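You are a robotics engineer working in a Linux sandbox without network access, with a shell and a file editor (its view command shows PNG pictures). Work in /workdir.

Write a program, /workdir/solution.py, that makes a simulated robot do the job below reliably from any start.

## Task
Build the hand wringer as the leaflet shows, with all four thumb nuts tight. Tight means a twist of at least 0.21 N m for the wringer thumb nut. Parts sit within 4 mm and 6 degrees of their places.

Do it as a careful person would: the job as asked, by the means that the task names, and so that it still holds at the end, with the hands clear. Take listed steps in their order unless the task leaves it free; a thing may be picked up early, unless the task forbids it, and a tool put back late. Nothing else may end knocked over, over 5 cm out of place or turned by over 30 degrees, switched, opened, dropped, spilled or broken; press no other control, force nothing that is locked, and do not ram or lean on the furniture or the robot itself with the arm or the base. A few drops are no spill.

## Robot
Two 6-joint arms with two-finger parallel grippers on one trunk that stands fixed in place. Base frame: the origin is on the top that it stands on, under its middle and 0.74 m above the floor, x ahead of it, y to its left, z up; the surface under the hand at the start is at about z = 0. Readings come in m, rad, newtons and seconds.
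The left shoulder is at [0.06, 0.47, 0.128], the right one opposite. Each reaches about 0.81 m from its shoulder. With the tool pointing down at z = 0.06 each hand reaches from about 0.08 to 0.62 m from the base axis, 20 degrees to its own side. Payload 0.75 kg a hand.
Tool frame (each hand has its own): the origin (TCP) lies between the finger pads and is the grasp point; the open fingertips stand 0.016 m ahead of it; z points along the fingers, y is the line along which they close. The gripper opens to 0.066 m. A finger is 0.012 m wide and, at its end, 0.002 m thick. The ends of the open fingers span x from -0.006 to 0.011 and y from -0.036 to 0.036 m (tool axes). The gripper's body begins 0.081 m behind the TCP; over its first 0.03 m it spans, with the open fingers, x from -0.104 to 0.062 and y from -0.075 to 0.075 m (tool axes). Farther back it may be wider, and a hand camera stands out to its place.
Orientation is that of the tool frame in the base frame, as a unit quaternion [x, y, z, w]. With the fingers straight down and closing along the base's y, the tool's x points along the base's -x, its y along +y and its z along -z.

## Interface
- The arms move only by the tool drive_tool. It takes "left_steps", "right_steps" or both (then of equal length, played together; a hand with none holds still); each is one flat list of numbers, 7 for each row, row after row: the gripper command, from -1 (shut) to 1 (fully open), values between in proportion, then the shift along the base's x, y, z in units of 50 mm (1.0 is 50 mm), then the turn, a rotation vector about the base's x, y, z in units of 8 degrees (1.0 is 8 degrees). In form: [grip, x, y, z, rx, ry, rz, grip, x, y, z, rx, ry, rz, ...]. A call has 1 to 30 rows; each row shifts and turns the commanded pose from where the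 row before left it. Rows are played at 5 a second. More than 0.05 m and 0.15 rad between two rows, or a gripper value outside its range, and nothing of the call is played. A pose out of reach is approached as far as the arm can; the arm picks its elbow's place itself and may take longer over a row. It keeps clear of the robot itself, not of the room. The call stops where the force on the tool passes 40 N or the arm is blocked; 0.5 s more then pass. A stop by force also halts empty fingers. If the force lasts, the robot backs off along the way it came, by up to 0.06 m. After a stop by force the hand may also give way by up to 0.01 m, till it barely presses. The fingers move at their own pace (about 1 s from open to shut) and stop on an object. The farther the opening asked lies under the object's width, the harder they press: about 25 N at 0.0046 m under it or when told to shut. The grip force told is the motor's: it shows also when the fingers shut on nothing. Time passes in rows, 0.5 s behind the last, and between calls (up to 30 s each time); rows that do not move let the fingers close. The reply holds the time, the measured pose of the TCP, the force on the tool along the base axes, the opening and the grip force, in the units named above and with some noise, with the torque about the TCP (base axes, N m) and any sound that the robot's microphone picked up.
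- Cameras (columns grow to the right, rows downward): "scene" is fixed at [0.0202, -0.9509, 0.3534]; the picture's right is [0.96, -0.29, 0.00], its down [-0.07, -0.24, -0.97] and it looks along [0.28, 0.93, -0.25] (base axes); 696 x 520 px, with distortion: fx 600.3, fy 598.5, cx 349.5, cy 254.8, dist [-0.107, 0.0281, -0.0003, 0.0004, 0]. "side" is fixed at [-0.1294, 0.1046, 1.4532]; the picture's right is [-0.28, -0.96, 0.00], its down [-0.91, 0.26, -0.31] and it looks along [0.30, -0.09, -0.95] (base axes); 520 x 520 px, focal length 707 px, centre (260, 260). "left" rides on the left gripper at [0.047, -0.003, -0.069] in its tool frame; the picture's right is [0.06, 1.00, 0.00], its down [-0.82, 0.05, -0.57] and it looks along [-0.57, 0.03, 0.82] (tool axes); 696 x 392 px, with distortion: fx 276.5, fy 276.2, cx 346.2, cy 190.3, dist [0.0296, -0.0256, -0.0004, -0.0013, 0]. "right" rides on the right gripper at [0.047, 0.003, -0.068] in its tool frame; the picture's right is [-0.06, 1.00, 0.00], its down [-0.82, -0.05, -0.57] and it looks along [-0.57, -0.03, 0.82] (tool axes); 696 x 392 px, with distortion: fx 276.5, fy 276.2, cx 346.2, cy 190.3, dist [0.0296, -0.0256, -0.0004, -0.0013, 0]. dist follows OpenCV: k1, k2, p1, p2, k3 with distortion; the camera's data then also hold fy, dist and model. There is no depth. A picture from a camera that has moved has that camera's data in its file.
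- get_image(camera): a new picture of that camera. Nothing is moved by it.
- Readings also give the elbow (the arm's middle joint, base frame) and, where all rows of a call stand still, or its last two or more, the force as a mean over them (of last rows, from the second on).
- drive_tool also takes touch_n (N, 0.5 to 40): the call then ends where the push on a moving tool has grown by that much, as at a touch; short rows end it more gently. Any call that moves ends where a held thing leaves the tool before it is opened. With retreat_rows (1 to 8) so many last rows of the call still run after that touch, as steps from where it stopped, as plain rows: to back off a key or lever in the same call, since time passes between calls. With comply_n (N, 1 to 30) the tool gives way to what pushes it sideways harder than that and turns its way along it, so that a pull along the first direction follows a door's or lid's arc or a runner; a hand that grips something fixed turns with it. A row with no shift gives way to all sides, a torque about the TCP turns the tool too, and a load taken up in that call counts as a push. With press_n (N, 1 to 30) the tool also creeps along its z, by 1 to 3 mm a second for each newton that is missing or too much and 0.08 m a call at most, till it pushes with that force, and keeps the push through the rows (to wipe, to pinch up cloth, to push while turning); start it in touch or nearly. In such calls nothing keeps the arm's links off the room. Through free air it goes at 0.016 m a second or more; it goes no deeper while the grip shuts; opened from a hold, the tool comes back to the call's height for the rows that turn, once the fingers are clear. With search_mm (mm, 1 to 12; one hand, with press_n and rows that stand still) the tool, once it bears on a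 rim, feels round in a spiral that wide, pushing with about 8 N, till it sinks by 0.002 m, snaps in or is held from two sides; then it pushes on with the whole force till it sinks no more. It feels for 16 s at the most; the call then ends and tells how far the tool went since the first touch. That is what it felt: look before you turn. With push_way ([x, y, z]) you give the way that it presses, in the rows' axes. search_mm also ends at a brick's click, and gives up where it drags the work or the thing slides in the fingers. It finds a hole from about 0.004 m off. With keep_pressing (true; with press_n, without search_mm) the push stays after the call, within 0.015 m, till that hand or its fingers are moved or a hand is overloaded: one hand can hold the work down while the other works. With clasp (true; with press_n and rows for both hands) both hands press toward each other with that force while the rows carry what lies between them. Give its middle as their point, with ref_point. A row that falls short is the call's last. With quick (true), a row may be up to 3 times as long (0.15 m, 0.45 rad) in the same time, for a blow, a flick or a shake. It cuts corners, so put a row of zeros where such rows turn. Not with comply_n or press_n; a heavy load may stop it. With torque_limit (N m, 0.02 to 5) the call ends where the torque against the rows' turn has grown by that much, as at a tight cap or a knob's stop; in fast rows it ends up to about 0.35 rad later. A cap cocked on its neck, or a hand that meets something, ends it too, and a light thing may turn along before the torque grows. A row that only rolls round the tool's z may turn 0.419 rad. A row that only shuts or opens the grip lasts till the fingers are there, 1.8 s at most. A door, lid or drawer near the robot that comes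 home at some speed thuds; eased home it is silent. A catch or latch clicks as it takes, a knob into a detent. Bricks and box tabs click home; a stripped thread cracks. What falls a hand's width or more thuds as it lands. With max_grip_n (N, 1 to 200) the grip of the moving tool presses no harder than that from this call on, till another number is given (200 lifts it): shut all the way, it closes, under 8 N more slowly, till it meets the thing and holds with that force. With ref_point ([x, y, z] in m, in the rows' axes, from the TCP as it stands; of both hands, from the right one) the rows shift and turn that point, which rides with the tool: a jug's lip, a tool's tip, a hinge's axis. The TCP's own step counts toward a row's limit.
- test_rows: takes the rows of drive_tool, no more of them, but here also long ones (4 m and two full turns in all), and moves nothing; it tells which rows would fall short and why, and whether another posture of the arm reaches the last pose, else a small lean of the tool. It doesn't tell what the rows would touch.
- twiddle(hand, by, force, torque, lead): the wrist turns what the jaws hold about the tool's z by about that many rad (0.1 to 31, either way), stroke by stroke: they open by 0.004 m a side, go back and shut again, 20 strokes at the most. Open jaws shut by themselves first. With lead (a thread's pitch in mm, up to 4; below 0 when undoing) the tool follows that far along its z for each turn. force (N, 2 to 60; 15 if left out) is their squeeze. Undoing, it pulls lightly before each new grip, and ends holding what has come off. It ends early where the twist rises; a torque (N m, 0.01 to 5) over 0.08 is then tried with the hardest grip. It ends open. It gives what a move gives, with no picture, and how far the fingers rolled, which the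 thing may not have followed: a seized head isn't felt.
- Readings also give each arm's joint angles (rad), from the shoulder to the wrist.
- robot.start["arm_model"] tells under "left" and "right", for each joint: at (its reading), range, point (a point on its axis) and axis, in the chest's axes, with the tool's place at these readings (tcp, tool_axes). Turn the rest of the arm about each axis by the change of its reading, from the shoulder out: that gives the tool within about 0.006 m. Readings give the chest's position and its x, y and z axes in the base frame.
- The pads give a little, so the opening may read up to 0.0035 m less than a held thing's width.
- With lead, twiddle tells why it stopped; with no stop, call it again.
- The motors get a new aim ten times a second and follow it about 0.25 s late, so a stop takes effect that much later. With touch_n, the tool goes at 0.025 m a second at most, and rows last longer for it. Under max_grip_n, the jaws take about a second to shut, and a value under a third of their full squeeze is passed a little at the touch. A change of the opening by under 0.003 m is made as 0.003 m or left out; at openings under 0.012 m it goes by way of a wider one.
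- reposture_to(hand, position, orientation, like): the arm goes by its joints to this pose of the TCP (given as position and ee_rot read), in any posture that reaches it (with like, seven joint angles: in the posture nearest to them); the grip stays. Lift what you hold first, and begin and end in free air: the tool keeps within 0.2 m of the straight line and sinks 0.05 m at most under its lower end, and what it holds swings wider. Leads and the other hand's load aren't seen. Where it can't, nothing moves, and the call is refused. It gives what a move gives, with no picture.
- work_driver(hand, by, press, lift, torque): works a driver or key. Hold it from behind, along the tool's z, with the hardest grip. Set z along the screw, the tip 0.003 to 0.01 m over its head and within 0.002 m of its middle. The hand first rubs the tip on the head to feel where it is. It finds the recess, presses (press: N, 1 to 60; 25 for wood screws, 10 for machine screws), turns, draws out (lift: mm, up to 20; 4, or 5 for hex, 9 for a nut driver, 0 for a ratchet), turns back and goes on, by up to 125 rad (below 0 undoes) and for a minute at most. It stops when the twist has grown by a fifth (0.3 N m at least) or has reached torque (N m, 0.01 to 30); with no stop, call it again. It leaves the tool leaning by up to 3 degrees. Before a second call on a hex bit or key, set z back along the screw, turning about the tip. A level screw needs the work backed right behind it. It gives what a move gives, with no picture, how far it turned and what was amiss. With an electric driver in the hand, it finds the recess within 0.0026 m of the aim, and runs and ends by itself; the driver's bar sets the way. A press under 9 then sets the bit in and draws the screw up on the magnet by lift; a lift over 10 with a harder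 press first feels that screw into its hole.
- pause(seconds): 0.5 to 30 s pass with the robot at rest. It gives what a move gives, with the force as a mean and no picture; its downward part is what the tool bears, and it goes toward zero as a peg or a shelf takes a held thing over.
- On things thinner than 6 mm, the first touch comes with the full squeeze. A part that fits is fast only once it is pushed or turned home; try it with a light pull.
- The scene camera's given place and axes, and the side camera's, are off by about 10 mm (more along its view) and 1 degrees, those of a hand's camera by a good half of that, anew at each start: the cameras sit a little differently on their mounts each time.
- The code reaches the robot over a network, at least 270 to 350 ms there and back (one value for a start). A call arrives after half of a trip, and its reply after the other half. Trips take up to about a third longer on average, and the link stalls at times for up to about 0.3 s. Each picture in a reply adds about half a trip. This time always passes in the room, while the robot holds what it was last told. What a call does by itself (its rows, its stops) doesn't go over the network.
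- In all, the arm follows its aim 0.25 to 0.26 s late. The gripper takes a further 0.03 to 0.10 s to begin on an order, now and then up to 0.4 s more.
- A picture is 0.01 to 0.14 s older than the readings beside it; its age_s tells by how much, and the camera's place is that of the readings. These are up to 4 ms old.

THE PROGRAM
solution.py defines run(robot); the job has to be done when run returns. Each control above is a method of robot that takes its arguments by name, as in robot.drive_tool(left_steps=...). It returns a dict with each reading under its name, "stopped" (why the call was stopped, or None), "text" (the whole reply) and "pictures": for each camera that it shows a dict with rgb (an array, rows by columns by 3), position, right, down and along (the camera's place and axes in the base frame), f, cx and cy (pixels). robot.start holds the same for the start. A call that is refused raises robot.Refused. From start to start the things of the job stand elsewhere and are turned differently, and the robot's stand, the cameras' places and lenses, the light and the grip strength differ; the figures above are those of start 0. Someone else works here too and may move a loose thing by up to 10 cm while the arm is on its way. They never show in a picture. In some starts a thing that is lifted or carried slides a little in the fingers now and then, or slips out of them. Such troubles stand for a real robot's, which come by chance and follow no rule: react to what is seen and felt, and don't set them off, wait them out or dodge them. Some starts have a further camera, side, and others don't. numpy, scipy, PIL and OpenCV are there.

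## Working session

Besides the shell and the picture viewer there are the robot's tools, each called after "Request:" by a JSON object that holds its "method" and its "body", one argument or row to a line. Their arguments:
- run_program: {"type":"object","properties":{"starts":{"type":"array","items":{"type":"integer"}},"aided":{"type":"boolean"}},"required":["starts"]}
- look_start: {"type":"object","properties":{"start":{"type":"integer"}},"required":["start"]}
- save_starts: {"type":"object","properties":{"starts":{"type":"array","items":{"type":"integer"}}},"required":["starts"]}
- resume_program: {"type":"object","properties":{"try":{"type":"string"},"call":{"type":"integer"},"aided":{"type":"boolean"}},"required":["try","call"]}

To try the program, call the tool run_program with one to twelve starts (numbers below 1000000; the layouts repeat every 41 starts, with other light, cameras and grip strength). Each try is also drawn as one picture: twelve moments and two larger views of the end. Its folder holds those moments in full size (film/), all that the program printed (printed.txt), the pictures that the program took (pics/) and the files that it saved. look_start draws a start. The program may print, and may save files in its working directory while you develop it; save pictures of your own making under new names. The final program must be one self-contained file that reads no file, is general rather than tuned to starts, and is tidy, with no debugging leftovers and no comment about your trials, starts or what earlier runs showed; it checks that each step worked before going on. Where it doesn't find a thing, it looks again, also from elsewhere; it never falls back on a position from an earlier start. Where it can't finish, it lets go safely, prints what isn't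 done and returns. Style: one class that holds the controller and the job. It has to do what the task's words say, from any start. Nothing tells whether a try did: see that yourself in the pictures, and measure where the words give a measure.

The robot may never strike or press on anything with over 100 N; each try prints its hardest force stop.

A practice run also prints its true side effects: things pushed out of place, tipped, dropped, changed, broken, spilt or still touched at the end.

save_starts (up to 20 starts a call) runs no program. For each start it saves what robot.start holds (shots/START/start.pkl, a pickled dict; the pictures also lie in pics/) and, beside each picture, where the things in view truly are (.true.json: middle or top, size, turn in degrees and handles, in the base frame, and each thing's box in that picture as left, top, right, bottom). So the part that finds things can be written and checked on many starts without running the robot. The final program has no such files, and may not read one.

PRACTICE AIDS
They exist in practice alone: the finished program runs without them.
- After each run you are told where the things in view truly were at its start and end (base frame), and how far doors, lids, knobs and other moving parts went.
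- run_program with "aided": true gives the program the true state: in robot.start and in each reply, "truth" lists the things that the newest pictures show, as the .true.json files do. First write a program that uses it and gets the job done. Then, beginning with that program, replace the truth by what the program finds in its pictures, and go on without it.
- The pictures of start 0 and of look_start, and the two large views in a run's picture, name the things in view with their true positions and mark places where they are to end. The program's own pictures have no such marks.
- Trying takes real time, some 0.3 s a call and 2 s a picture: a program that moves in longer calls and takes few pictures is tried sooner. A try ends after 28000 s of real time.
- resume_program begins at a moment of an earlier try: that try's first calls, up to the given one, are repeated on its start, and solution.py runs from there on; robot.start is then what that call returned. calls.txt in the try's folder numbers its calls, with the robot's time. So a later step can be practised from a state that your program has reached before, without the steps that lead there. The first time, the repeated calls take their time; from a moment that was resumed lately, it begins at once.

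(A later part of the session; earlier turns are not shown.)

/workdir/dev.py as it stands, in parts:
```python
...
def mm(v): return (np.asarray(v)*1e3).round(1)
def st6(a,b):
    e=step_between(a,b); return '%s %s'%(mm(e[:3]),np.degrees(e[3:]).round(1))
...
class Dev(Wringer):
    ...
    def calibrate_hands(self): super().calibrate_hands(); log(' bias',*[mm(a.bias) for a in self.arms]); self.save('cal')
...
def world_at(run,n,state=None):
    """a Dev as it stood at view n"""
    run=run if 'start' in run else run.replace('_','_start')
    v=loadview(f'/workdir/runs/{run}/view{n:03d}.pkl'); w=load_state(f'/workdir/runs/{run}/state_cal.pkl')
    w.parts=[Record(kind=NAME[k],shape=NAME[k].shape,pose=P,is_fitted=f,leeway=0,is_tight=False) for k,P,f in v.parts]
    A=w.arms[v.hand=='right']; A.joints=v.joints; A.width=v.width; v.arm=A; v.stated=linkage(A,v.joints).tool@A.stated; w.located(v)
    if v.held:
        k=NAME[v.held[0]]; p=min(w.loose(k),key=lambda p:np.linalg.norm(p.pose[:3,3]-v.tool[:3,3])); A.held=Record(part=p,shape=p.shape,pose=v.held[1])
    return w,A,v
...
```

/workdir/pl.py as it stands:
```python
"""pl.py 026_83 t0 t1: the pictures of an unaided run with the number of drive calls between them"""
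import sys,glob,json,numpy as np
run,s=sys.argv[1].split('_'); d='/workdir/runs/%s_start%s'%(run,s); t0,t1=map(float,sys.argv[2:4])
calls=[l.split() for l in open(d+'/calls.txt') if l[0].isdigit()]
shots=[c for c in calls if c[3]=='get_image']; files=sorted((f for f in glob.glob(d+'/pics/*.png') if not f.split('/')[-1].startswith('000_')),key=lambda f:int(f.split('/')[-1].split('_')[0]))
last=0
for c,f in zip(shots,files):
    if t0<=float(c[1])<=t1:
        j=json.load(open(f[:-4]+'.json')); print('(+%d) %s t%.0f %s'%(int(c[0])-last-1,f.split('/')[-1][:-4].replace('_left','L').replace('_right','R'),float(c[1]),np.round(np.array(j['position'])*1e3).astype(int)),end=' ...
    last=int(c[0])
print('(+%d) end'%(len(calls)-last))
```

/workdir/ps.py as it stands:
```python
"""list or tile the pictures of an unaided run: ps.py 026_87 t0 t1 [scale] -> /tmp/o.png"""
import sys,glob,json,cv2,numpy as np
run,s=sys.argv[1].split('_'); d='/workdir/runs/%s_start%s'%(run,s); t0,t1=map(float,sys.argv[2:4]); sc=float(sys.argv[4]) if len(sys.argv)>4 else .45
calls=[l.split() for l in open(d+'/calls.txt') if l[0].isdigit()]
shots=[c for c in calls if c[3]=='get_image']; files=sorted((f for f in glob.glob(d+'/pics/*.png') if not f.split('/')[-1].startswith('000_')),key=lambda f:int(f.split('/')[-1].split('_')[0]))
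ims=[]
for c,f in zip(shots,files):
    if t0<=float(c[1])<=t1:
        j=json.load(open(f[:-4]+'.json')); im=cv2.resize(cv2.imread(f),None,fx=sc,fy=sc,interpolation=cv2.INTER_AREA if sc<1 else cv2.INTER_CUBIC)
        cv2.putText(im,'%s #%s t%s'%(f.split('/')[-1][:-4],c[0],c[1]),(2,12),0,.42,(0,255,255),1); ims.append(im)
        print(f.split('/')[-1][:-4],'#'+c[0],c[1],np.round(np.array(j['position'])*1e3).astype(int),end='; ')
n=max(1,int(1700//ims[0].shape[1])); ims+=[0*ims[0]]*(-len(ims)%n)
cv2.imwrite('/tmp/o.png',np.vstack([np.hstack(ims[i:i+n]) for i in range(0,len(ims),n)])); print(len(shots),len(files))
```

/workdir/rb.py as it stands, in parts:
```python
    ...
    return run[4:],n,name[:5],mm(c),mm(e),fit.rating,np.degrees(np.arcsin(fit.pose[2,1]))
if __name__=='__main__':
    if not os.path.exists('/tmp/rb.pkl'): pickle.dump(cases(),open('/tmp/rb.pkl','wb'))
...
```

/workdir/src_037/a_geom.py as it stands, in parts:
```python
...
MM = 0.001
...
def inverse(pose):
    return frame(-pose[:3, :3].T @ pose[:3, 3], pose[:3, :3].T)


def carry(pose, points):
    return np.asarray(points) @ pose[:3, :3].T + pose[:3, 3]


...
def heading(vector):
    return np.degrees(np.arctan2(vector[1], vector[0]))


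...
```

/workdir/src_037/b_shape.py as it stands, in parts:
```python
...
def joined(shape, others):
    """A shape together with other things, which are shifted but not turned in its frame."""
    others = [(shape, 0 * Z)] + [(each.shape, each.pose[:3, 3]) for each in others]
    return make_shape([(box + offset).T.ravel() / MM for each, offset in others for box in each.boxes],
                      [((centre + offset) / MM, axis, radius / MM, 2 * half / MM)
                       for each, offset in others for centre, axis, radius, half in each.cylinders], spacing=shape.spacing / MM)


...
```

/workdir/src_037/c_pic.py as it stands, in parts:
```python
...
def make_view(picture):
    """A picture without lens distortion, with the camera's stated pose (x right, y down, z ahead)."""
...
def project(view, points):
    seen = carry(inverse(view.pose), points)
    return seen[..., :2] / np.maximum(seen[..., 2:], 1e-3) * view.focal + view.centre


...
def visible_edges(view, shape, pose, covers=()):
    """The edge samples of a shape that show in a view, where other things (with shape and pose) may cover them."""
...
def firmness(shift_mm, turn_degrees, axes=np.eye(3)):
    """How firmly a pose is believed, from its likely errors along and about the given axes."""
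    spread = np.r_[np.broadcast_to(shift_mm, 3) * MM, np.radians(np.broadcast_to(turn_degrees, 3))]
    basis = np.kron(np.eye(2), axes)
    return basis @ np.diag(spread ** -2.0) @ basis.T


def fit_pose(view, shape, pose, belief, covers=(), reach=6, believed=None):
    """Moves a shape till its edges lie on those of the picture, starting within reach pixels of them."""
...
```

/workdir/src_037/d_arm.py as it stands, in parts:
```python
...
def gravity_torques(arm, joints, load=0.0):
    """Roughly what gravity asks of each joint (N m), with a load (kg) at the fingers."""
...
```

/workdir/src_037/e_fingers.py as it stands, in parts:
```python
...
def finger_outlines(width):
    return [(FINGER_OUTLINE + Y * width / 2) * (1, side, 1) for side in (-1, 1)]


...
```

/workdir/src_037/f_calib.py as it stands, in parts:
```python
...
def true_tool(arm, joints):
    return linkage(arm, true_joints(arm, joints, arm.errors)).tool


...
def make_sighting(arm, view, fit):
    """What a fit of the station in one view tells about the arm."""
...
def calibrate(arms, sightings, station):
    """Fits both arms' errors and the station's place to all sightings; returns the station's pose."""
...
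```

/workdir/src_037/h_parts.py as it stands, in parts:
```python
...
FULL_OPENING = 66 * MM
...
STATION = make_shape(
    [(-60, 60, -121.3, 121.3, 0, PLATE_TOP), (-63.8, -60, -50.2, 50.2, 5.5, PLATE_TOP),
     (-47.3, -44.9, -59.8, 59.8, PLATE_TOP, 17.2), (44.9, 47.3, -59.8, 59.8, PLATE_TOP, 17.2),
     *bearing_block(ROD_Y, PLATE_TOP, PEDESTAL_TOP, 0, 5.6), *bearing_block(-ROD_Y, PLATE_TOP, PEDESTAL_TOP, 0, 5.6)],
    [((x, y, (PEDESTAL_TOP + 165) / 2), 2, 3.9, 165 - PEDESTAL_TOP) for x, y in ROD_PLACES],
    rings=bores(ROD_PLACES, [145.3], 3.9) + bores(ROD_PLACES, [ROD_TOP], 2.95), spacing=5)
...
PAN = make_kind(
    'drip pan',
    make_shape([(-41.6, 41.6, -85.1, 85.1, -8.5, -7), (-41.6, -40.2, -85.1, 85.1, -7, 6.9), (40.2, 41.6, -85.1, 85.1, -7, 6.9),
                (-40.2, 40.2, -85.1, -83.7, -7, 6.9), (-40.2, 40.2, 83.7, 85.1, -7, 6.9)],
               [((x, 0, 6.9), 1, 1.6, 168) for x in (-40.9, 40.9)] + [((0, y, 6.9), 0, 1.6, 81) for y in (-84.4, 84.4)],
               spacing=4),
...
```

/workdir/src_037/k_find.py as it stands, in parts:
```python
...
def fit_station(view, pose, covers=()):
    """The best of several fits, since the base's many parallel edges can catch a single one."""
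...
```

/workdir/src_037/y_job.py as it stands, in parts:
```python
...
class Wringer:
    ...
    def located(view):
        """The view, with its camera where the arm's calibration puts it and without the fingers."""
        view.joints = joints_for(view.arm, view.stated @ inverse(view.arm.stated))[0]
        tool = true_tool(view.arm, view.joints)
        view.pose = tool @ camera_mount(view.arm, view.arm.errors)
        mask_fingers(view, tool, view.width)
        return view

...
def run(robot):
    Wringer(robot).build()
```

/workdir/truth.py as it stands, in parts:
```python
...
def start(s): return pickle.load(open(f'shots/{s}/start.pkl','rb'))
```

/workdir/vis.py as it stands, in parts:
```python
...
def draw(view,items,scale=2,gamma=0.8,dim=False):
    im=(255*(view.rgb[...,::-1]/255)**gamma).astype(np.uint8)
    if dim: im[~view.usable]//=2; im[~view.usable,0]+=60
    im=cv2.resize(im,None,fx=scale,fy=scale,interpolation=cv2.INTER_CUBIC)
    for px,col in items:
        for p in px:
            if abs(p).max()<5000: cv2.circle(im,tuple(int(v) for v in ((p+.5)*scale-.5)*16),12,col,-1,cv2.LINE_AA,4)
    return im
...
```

```bash
cd /workdir && cat > rp.py <<'E'
"""replay the calibration of an unaided run from its pictures"""
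import sys; sys.path.insert(0,'/workdir')
from dev import *
import glob
def pics(run):
    d='/workdir/runs/'+run.replace('_','_start')
    return sorted((f for f in glob.glob(d+'/pics/*.png') if not f.split('/')[-1].startswith('000_')),key=lambda f:int(f.split('/')[-1].split('_')[0]))
def pic_view(w,f,width=FULL_OPENING):
    j=json.load(open(f[:-4]+'.json')); j['rgb']=cv2.imread(f)[...,::-1]; arm=w.arms['right' in f.split('/')[-1]]
    v=make_view(j); v.arm,v.stated,v.width=arm,v.pose,width; v.reading=v.stated@inverse(arm.stated); v.n=int(f.split('/')[-1].split('_')[0]); v.hand=arm.hand
    return w.located(v)
class Replay(Wringer):
    def __init__(self,run):
        self.files=pics(run); self.k=0; self.seen=[]
        super().__init__(Record(start=pickle.load(open('/workdir/shots/%s/start.pkl'%run.split('_')[1],'rb'))))
    def make_way_for(self,arm): pass
    def look_at(self,arm,*a):
        v=pic_view(self,self.files[self.k]); self.k+=1; assert v.arm is arm; self.seen.append(v); return v
    def view(self,n,width=FULL_OPENING): return pic_view(self,[f for f in self.files if int(f.split('/')[-1].split('_')[0])==n][0],width)
if __name__=='__main__':
    w=Replay(sys.argv[1]); w.calibrate_hands()
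    print('station',mm(w.station[:3,3]),heading(w.station[:,0]))
    for a in w.arms: print(a.hand,'mount',st6(a.stated,a.mount),'err',np.degrees(a.errors[:6]).round(1),a.errors[6:12].round(4),mm(a.errors[12:15]),np.degrees(a.errors[15:]).round(2))
    ims=[]
    for v in w.seen:
        w.located(v); f=fit_station(v,w.station); print(v.n,v.hand,'%.2f'%f.support,st6(w.station,f.pose))
        fo=np.concatenate([project(v,carry(true_tool(v.arm,v.joints),np.concatenate([np.linspace(a,b,12) for a,b in zip(o,o[1:])]))) for o in finger_outlines(v.width)])
        ims.append(draw(v,[(visible_edges(v,STATION,w.station).pixels,(0,255,0)),(fo,(0,0,255))],.8,.7))
    ims=ims[1:]; ims+=[0*ims[0]]*(-len(ims)%3)
    cv2.imwrite('/tmp/o.png',np.vstack([np.hstack(ims[i:i+3]) for i in range(0,len(ims),3)]))
E
cd /tmp && python /workdir/rp.py 037_129
```

```text
station [425.8   0.1   9. ] -0.3634615503767102
left mount [-1.1  1.1  2.8] [ 0.  -0.  -0.3] err [ 0.9  0.   0.1 -1.9 -0.1 -0.8] [-0.    -0.001 -0.001  0.011 -0.003  0.   ] [ 0.1 -0.3 -0.4] [ 0.1  -0.08 -0.01]
right mount [ 2.7  5.8 -3.7] [-0.1  0.1  0.3] err [-2.1 -0.6  0.3  4.7  0.2  2. ] [ 0.     0.001 -0.     0.001 -0.002  0.   ] [ 0.5 -0.4 -0.8] [-0.04  0.13  0.02]
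4 right 0.62 [0.7 0.2 0.4] [-0.  -0.4  0. ]
6 right 0.64 [ 0.2  0.2 -0.1] [ 0.  -0.2  0. ]
9 right 0.70 [-0.1 -0.4 -0.2] [-0.1  0.2 -0.2]
11 right 0.66 [ 0.4  1.1 -0.4] [-0.1 -0.1 -0.1]
14 right 0.70 [-0.8  0.4 -0. ] [-0.2  0.2 -0. ]
16 right 0.68 [0.5 0.1 0.1] [-0.  -0.1  0.1]
20 left 0.55 [ 3.  -1.7 -1. ] [-0.7 -0.9  0. ]
23 left 0.64 [-0.4  0.1 -0.8] [ 0.1 -0.   0.1]
25 left 0.62 [ 0.1 -1.7 -0.4] [ 0.  -0.1  0.2]
28 left 0.67 [-0.  -0.7  0.4] [ 0.1 -0.1  0. ]
30 left 0.63 [0.7 1.  1.2] [ 0.3  0.  -0. ]
```

View /tmp/o.png

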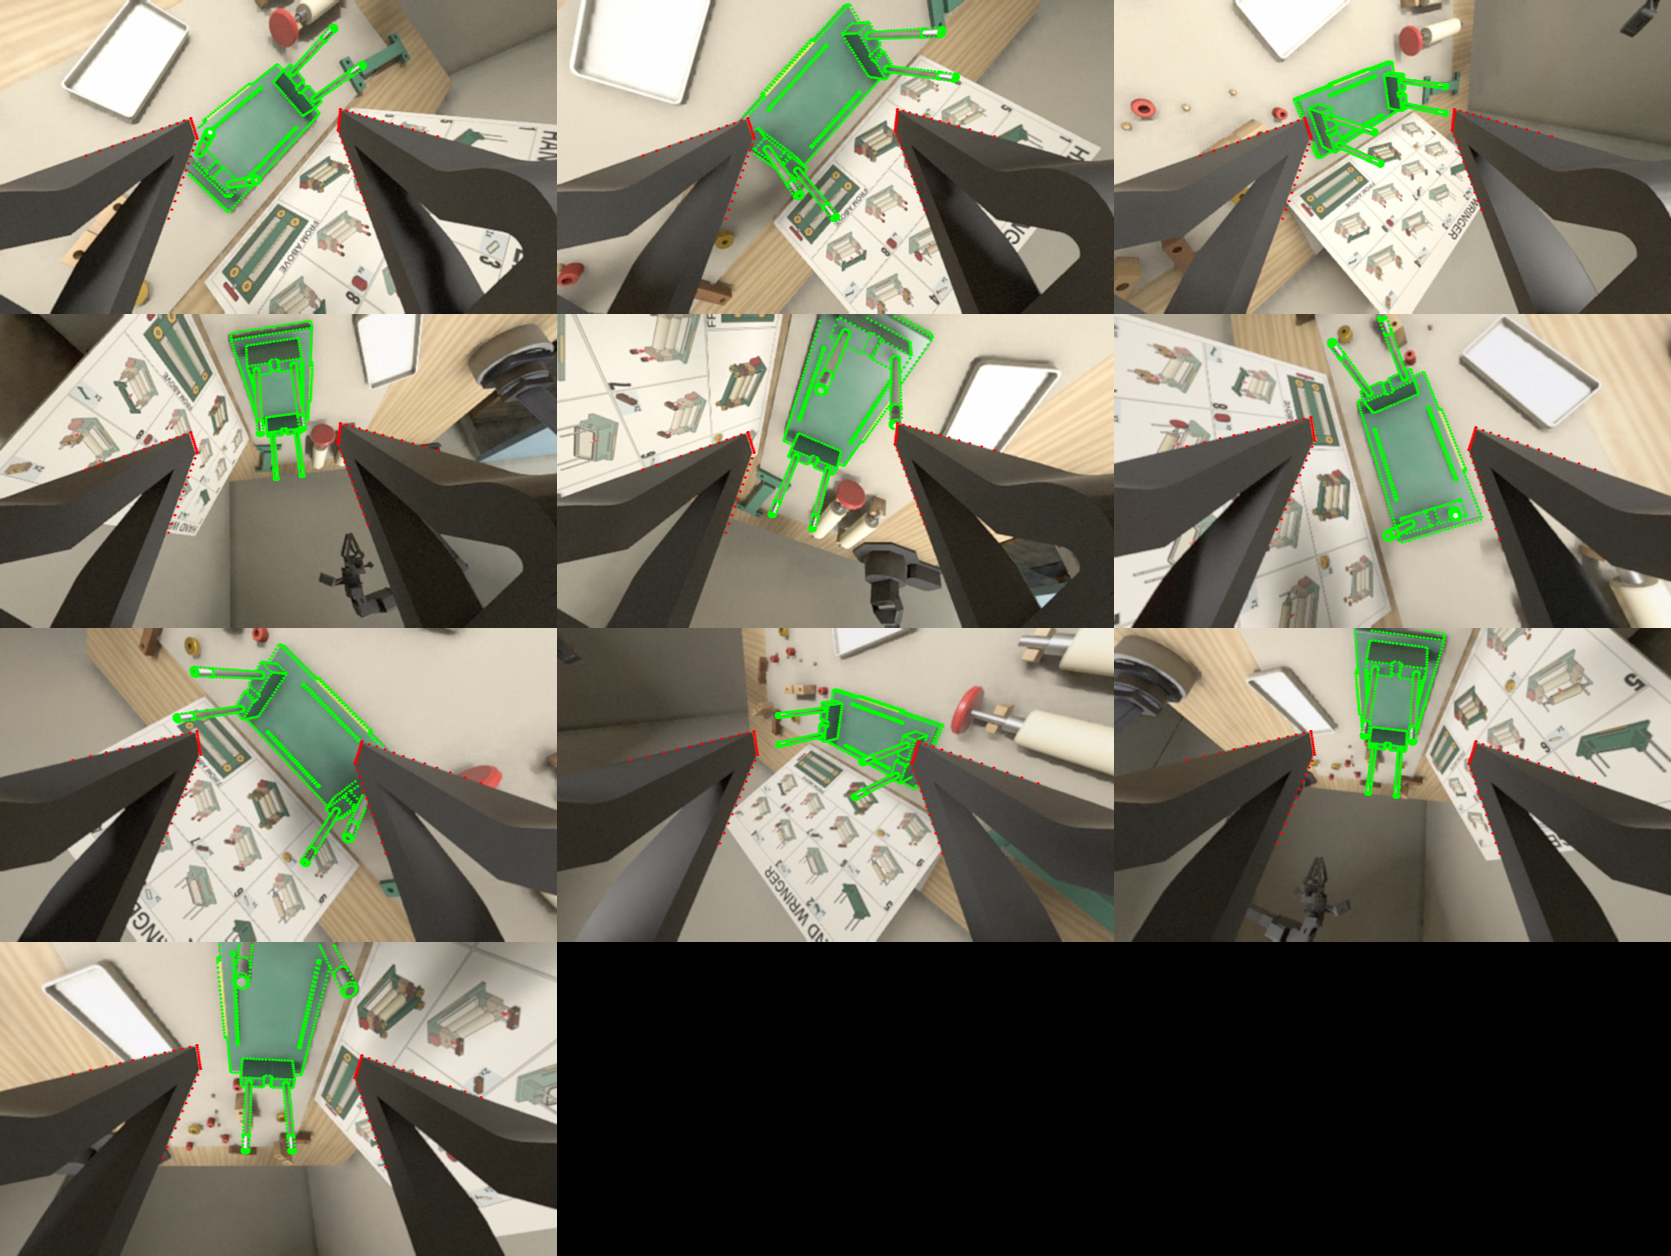

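```bash
cd /workdir && python pl.py 037_129 240 900; python ps.py 037_129 240 470 0.4 >/dev/null
```

```text
(+3) 105L t248 [237 340 286] (+1) 107L t254 [320 337 158] (+4) 113L t262 [322 322 141] (+1) 115L t269 [390  30 242] (+7) 124L t288 [259 305 306] (+1) 127L t293 [278  90 344] (+1) 129L t299 [256 308 304] (+1) 131L t303 [317 340 160] (+5) 138L t313 [321 328 142] (+2) 141L t322 [436  33 244] (+8) 152L t344 [389  35 118] (+2) 155L t353 [439  35 249] (+8) 165L t375 [389  34 119] (+2) 169L t382 [387  33 249] (+7) 178L t401 [256 307 312] (+1) 180L t405 [276  90 344] (+1) 182L t411 [256 308 305] (+1) 184L t415 [317 307 174] (+2) 187L t421 [359 243 312] (+2) 191L t431 [314 286 179] (+2) 194L t436 [177 242 266] (+1) 196L t443 [341 365 132] (+7) 205L t458 [333 341 123] (+1) 207L t464 [367  32 249] (+7) 216L t484 [416  49 110] (+2) 219L t491 [368  32 254] (+8) 229L t513 [420  50 106] (+2) 232L t521 [367  31 252] (+8) 242L t543 [421  50 103] (+4) 247L t557 [292 -92 290] (+3) 252R t571 [ 472 -400  161] (+5) 258R t582 [ 466 -394  144] (+2) 261R t592 [199 -11 137] (+4) 267R t600 [200  -8 141] (+2) 270L t612 [214  -9 173] (+5) 276L t623 [229  -6 161] (+1) 278L t627 [413  76 331] (+6) 286L t641 [413  99 280] (+5) 292L t652 [413  99 181] (+2) 295L t658 [412 100 309] (+2) 299R t669 [ 388 -246  166] (+4) 304R t678 [ 380 -230  150] (+2) 307R t692 [411 -65 314] (+8) 317R t713 [411 -90 306] (+7) 325R t731 [410 -91 298] (+7) 334R t749 [408 -94 298] (+5) 340R t759 [414 -92 288] (+5) 346R t770 [413 -89 182] (+2) 349R t777 [413 -91 311] (+3) 354L t789 [178 318 289] (+1) 356L t793 [246 298 182] (+7) 364L t808 [248 314 170] (+2) 367L t819 [402 -28 266] (+8) 377L t841 [181 318 289] (+1) 379L t846 [277  91 342] (+1) 381L t852 [179 320 289] (+1) 383L t857 [245 350 170] (+4) 388L t866 [247 342 147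] (+1) 391L t873 [389  50 249] (+8) 400L t893 [386  51 164] (+2) 403L t899 [386  52 251] (+2) end
```

View /tmp/o.png

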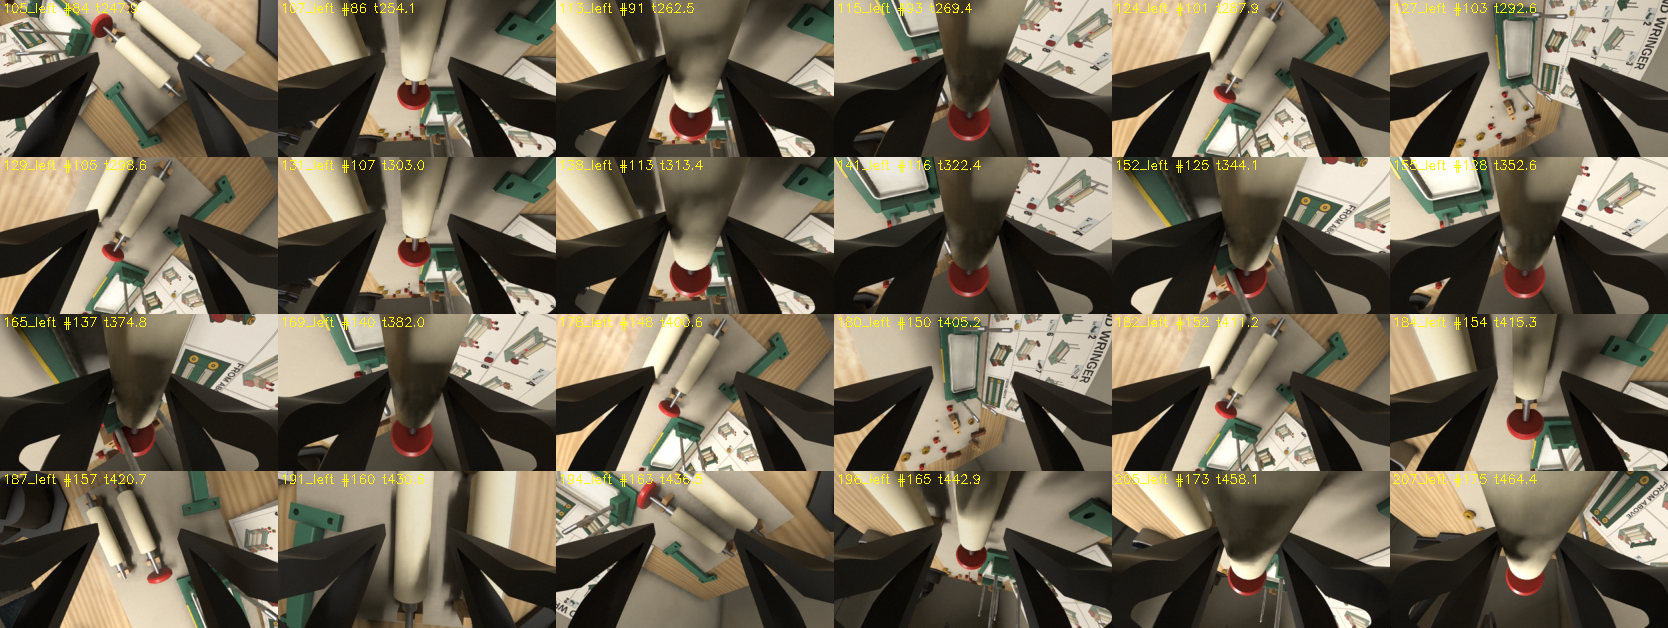

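```bash
cd /tmp && cat > /tmp/d1.py <<'E'
import sys; sys.path.insert(0,'/workdir')
from rp import *
w=Replay('037_129'); w.calibrate_hands(); pickle.dump((w.station,[vars(a) for a in w.arms]),open('/tmp/w129.pkl','wb'))
ims=[]
for n,wd in ((115,38),(127,66),(141,38),(155,38),(169,38),(180,66),(207,38),(367,38),(391,38)):
    v=w.view(n,wd*MM); a=v.arm
    f=fit_pose(v,STATION,w.station,firmness(2,.25),(),5); g=fit_station(v,w.station)
    print(n,'q',v.joints.round(2),'tau',gravity_torques(a,v.joints).round(2),'near %.2f'%f.support,'wide %.2f'%g.support,st6(w.station,g.pose))
    im=draw(v,[(visible_edges(v,STATION,w.station).pixels,(0,255,0))],.8,.7); cv2.putText(im,str(n),(3,16),0,.6,(0,255,255),1); ims.append(im)
for v in w.seen[6:]: print(v.n,'q',v.joints.round(2),'tau',gravity_torques(v.arm,v.joints).round(2))
cv2.imwrite('/tmp/o.png',np.vstack([np.hstack(ims[i:i+3]) for i in range(0,len(ims),3)]))
E
python /tmp/d1.py
```

```text
115 q [-1.05  0.62  0.87  0.33  1.16  0.59] tau [ 0.    7.49  3.56 -0.21  0.32 -0.  ] near 0.22 wide 0.33 [2.3 2.8 2.5] [2.9 0.  0.1]
127 q [-1.23  0.45  0.86  0.57  1.77  0.49] tau [ 0.    6.39  3.14 -0.36  0.07  0.  ] near 0.54 wide 0.57 [-1.9  1.  -2.8] [ 0.3  0.7 -0.1]
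141 q [-0.97  0.74  0.64  0.28  1.22  0.7 ] tau [ 0.    7.9   3.54 -0.18  0.35 -0.  ] near 0.42 wide 0.48 [-0.3  0.1 -1.9] [-1.  -1.8  2.2]
155 q [-0.97  0.76  0.6   0.29  1.25  0.7 ] tau [ 0.    7.93  3.52 -0.19  0.35 -0.  ] near 0.41 wide 0.53 [2.1 0.9 1. ] [-1.6 -0.2  0.2]
169 q [-1.05  0.61  0.86  0.35  1.19  0.57] tau [ 0.    7.45  3.54 -0.23  0.31  0.  ] near 0.20 wide 0.33 [2.3 2.6 2. ] [ 2.2  0.3 -0.3]
180 q [-1.24  0.44  0.88  0.57  1.76  0.49] tau [ 0.    6.36  3.15 -0.36  0.06  0.  ] near 0.54 wide 0.58 [-2.   1.3 -3.2] [ 0.4  0.7 -0.1]
207 q [-0.94  0.65  0.74 -0.26  1.38  0.67] tau [ 0.    7.47  3.44  0.18  0.26 -0.  ] near 0.05 wide 0.11 [1.6 3.4 3.7] [-0.  -0.6  0.6]
367 q [-0.94  0.63  0.79  0.07  1.37 -2.44] tau [ 0.    7.43  3.44 -0.05  0.24 -0.  ] near 0.20 wide 0.20 [-0.9 -0.6  0.8] [0.2 0.1 0. ]
391 q [-1.05  0.61  0.86  0.42  1.28  0.55] tau [ 0.    7.4   3.49 -0.27  0.25 -0.  ] near 0.19 wide 0.29 [ 4.3  4.5 -1.5] [ 0.6 -1.1  0.2]
20 q [-0.63  0.3   1.22 -0.69  1.22 -1.57] tau [ 0.    6.06  3.5   0.42  0.22 -0.  ]
23 q [-0.94  0.21  1.27 -0.17  1.15 -1.44] tau [ 0.    5.72  3.57  0.11  0.34 -0.  ]
25 q [-0.46 -0.21  1.67 -0.73  1.38 -0.43] tau [ 0.    3.35  3.41  0.46  0.18 -0.  ]
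28 q [-0.33  0.14  1.31 -0.51  1.55  1.21] tau [ 0.    5.07  3.3   0.34  0.1  -0.  ]
30 q [-0.78  0.43  0.97 -0.11  1.51  0.79] tau [ 0.    6.53  3.35  0.08  0.16 -0.  ]
```

View /tmp/o.png

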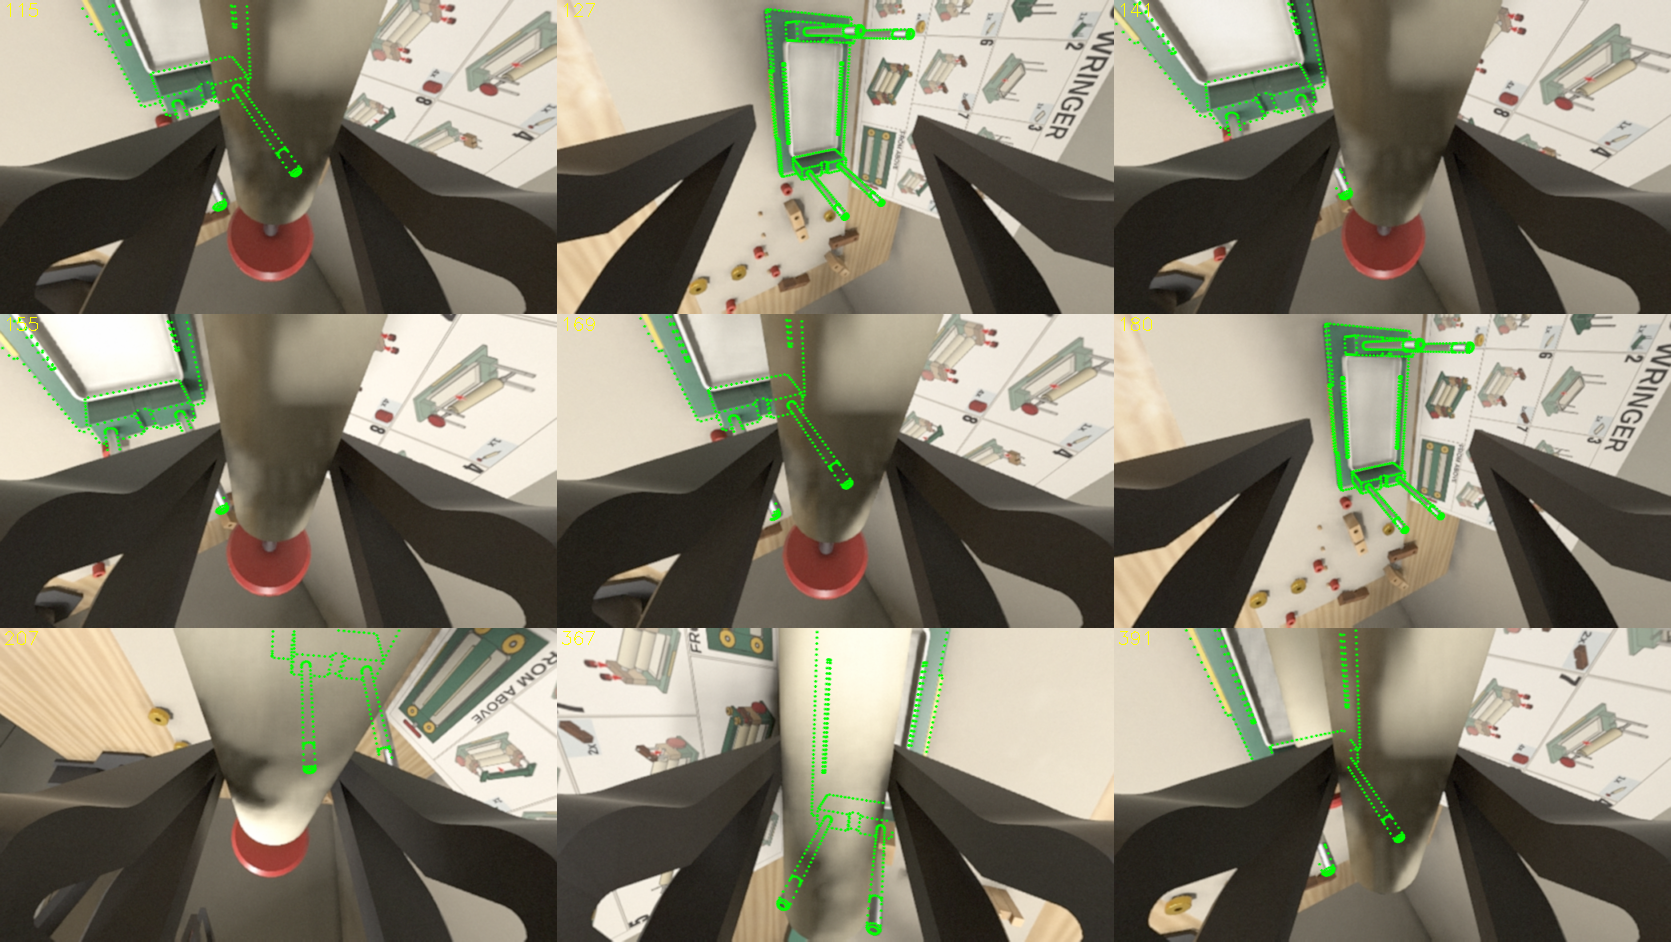

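```bash
cd /tmp && cat > /tmp/d2.py <<'E'
import sys; sys.path.insert(0,'/workdir')
from rp import *
w=Replay('037_129'); w.calibrate_hands()
S=joined(STATION,[Record(shape=PAN.shape,pose=PAN.places[0])])
extra=[w.view(n) for n in (127,180)]
def cal(views,tag):
    st=w.station
    for a in w.arms: a.errors=E[a.hand].copy()
    for _ in range(3):
        fits=[fit_station(w.located(v),st,[Record(shape=PAN.shape,pose=st@PAN.places[0])] if v.n>100 else ()) for v in views]
        st=calibrate(w.arms,[make_sighting(v.arm,v,f) for v,f in zip(views,fits)],st)
    a=w.arms[0]; print(tag,mm(st[:3,3]),'%.2f'%heading(st[:,0]),'err',np.degrees(a.errors[:6]).round(1),a.errors[6:12].round(4),mm(a.errors[12:15]),np.degrees(a.errors[15:]).round(2))
    for v in w.seen[6:]+extra:
        f=fit_station(w.located(v),st,[Record(shape=PAN.shape,pose=st@PAN.places[0])] if v.n>100 else ()); print('   ',v.n,'%.2f'%f.support,st6(st,f.pose))
E={a.hand:a.errors.copy() for a in w.arms}
cal(w.seen[1:],'all')
cal([v for v in w.seen[1:] if v.n!=20],'no20')
cal(w.seen[1:]+extra[:1],'all+127')
cal([v for v in w.seen[1:] if v.n!=20]+extra[:1],'no20+127')
for v in w.seen[1:]: print(v.n,json.load(open(f'/workdir/runs/037_start129/pics/{v.n:03d}_{v.hand}.json'))['age_s'],v.joints.round(2))
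E
python /tmp/d2.py; sed -n 1,200p /workdir/src/d_arm.py | grep -n "def gravity_torques" -A16
```

```text
all [424.5   0.3   9. ] -0.15 err [ 0.7 -0.6  0.2 -1.8 -0.  -1.3] [-0.     0.001 -0.001  0.009 -0.004  0.   ] [ 0.4 -0.4 -0.6] [ 0.03 -0.26 -0.01]
    20 0.55 [ 1.1 -1.1 -1.2] [-0.3 -0.6 -0. ]
    23 0.64 [-1.   0.8 -0.5] [ 0.3 -0.   0.2]
    25 0.62 [-0.6 -0.6 -0. ] [ 0.2 -0.1  0.3]
    28 0.67 [-0.2 -1.4  0.9] [0.1 0.  0. ]
    30 0.63 [0.8 0.7 1.1] [0.2 0.  0.1]
    127 0.60 [-0.6  0.8 -1.3] [0.2 0.4 0. ]
    180 0.61 [-0.4  0.5 -2. ] [ 0.1  0.5 -0.1]
no20 [425.8   0.1   9. ] -0.38 err [ 0.9  0.   0.1 -1.9 -0.1 -0.8] [ 0.    -0.001 -0.001  0.011 -0.003 -0.   ] [ 0.1 -0.3 -0.4] [ 0.08 -0.08 -0.01]
    20 0.55 [ 3.1 -1.7 -1. ] [-0.7 -0.9  0. ]
    23 0.64 [-0.4  0.1 -0.8] [ 0.1 -0.   0.1]
    25 0.62 [ 0.1 -1.6 -0.4] [ 0.  -0.1  0.3]
    28 0.67 [ 0.  -0.7  0.4] [ 0.1 -0.1  0. ]
    30 0.63 [0.7 1.1 1.2] [ 0.2  0.  -0. ]
    127 0.60 [-2.2  1.5 -2.7] [0.5 0.7 0. ]
    180 0.61 [-2.   1.2 -3.6] [ 0.3  0.8 -0.2]
all+127 [424.7  -0.1   9. ] -0.13 err [ 0.6 -0.4 -0.  -1.6 -0.  -1.5] [ 0.     0.001 -0.     0.005 -0.003 -0.   ] [ 0.4 -0.6 -0.9] [ 0.04 -0.28 -0.01]
    20 0.55 [ 0.8 -1.1 -1.2] [-0.3 -0.5 -0. ]
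    23 0.64 [-0.9  0.8 -0.2] [ 0.4 -0.1  0.2]
    25 0.62 [-0.8 -0.5  0.2] [ 0.2 -0.   0.3]
    28 0.67 [-0.3 -1.3  0.9] [0.1 0.1 0.1]
    30 0.63 [0.8 0.6 1.3] [ 0.3 -0.   0.1]
    127 0.60 [ 0.5 -0.1 -0.6] [-0.1  0.2 -0.1]
    180 0.61 [ 0.4  0.1 -1. ] [ 0.   0.2 -0. ]
no20+127 [425.6  -0.5   9. ] -0.27 err [ 0.6 -0.  -0.2 -1.6 -0.  -1.2] [ 0.    -0.    -0.     0.004 -0.001  0.   ] [ 0.1 -0.3 -0.6] [ 0.12 -0.17 -0.01]
    20 0.55 [ 1.6 -1.7 -1.1] [-0.5 -0.8 -0. ]
    23 0.64 [-0.5  0.2 -0.2] [ 0.2 -0.2  0.2]
    25 0.62 [-0.5 -1.4  0. ] [ 0.1 -0.1  0.2]
    28 0.67 [-0.1 -1.   0.5] [ 0.2 -0.   0. ]
    30 0.63 [1.  0.7 1.4] [ 0.3 -0.1  0.1]
    127 0.60 [ 0.3  0.1 -0.8] [ 0.   0.3 -0.1]
    180 0.61 [ 0.2  0.2 -1.1] [0.1 0.3 0. ]
6 0.041 [0.5  0.42 1.05 0.78 1.56 1.06]
9 0.033 [0.99 0.12 1.43 0.03 1.07 1.51]
11 0.047 [ 0.41 -0.33  1.81  0.72  1.35  0.35]
14 0.038 [ 0.27  0.07  1.4   0.5   1.52 -1.28]
16 0.048 [ 0.73  0.44  0.92  0.08  1.53 -1.36]
20 0.035 [-0.63  0.3   1.22 -0.69  1.22 -1.57]
23 0.022 [-0.94  0.21  1.27 -0.17  1.15 -1.44]
25 0.025 [-0.46 -0.21  1.67 -0.73  1.38 -0.43]
28 0.016 [-0.33  0.14  1.31 -0.51  1.55  1.21]
30 0.018 [-0.78  0.43  0.97 -0.11  1.51  0.79]
60:def gravity_torques(arm, joints, load=0.0):
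61-    """Roughly what gravity asks of each joint (N m), with a load (kg) at the fingers."""
62-    links = linkage(arm, joints)
63-    tip = links.tool[..., :3, 3]
64-    pivots = np.stack([links.elbow * 0 + arm.shoulder] * 2 + [links.elbow] + [links.wrist] * 3, -2)
65-    masses = (((arm.shoulder + links.elbow) / 2, 0.8, 2), ((links.elbow + links.wrist) / 2, 0.6, 3),
66-              (0.55 * links.wrist + 0.45 * tip, 0.8, 6), (tip, load, 6))
67-    return sum(mass * (np.arange(6) < borne) * (np.cross(centre[..., None, :] - pivots, -9.81 * Z) * links.hinges).sum(-1)
68-               for centre, mass, borne in masses)
69-
70-
```

```bash
cd /workdir && python pl.py 037_129 3850 4800; echo; echo 132; python pl.py 037_132 1400 4800; echo; grep -h "NT tight" runs/0[23]*/log.txt | wc -l; grep -h "NT " runs/0[23]*/log.txt | tail -5 | cut -c1-250
```

```text
(+32) 1829L t4007 [398 144 264] (+33) 1864R t4179 [ 398 -141  262] (+30) 1895R t4342 [ 450 -118  274] (+31) 1928L t4434 [458 125 280] (+15) 1944L t4476 [362 122 276] (+10) 1955R t4501 [ 362 -119  278] (+19) 1975R t4566 [ 362 -122  274] (+8) 1984R t4584 [ 381 -134  291] (+2) 1987L t4593 [361 124 277] (+12) 2001L t4629 [457 124 281] (+11) 2013L t4658 [462 121 305] (+2) 2016R t4667 [ 448 -119  276] (+10) 2027R t4689 [ 450 -117  291] (+2) 2030L t4698 [363 122 274] (+17) 2048L t4758 [364 123 272] (+8) 2057L t4776 [353 108 288] (+2) end

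132
(+33) 662R t1555 [387 -99 250] (+37) 702L t1723 [408 134 285] (+32) 737L t1890 [478 177 274] (+20) 759R t1965 [457 -78 287] (+31) 792L t2066 [362 173 278] (+15) 808R t2114 [332 -99 241] (+23) 833R t2187 [329 -99 242] (+10) 844R t2211 [ 351 -113  256] (+2) 847L t2220 [363 176 279] (+15) 863R t2274 [457 -79 287] (+9) 874R t2293 [463 -76 307] (+2) 877L t2303 [479 178 277] (+7) 885L t2320 [463 187 290] (+1) 887L t2324 [362 174 277] (+7) 895L t2341 [355 164 284] (+2) end

113
  NT tight t 2229 [449.2 103.9 163.3] [((424, 0, 156), -90.0), ((451, -98, 163), -88.0), ((451, 98, 163), -25.0), ((395, -98, 164), 61.0), ((395, 98, 163), -23.0)]
  NT tight t 2262 [451.5 -92.9 163.3] [((424, 0, 156), -90.0), ((451, -98, 163), -102.0), ((451, 98, 163), -25.0), ((395, -98, 164), 61.0), ((395, 98, 163), -23.0)]
  NT tight t 2297 [393.2 103.2 163.3] [((424, 0, 156), -90.0), ((451, -98, 163), -102.0), ((451, 98, 163), -25.0), ((395, -98, 164), 61.0), ((395, 98, 163), -30.0)]
  NT snug t 2366 [395.5 -93.5 163.3] [((424, 0, 156), -90.0), ((451, -98, 163), -102.0), ((451, 98, 163), -25.0), ((395, -98, 164), 61.0), ((395, 98, 163), -30.0)]
  NT tight t 2384 [395.5 -93.5 163.3] [((424, 0, 156), -90.0), ((451, -98, 163), -102.0), ((451, 98, 163), -25.0), ((395, -98, 163), 34.0), ((395, 98, 163), -30.0)]
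```

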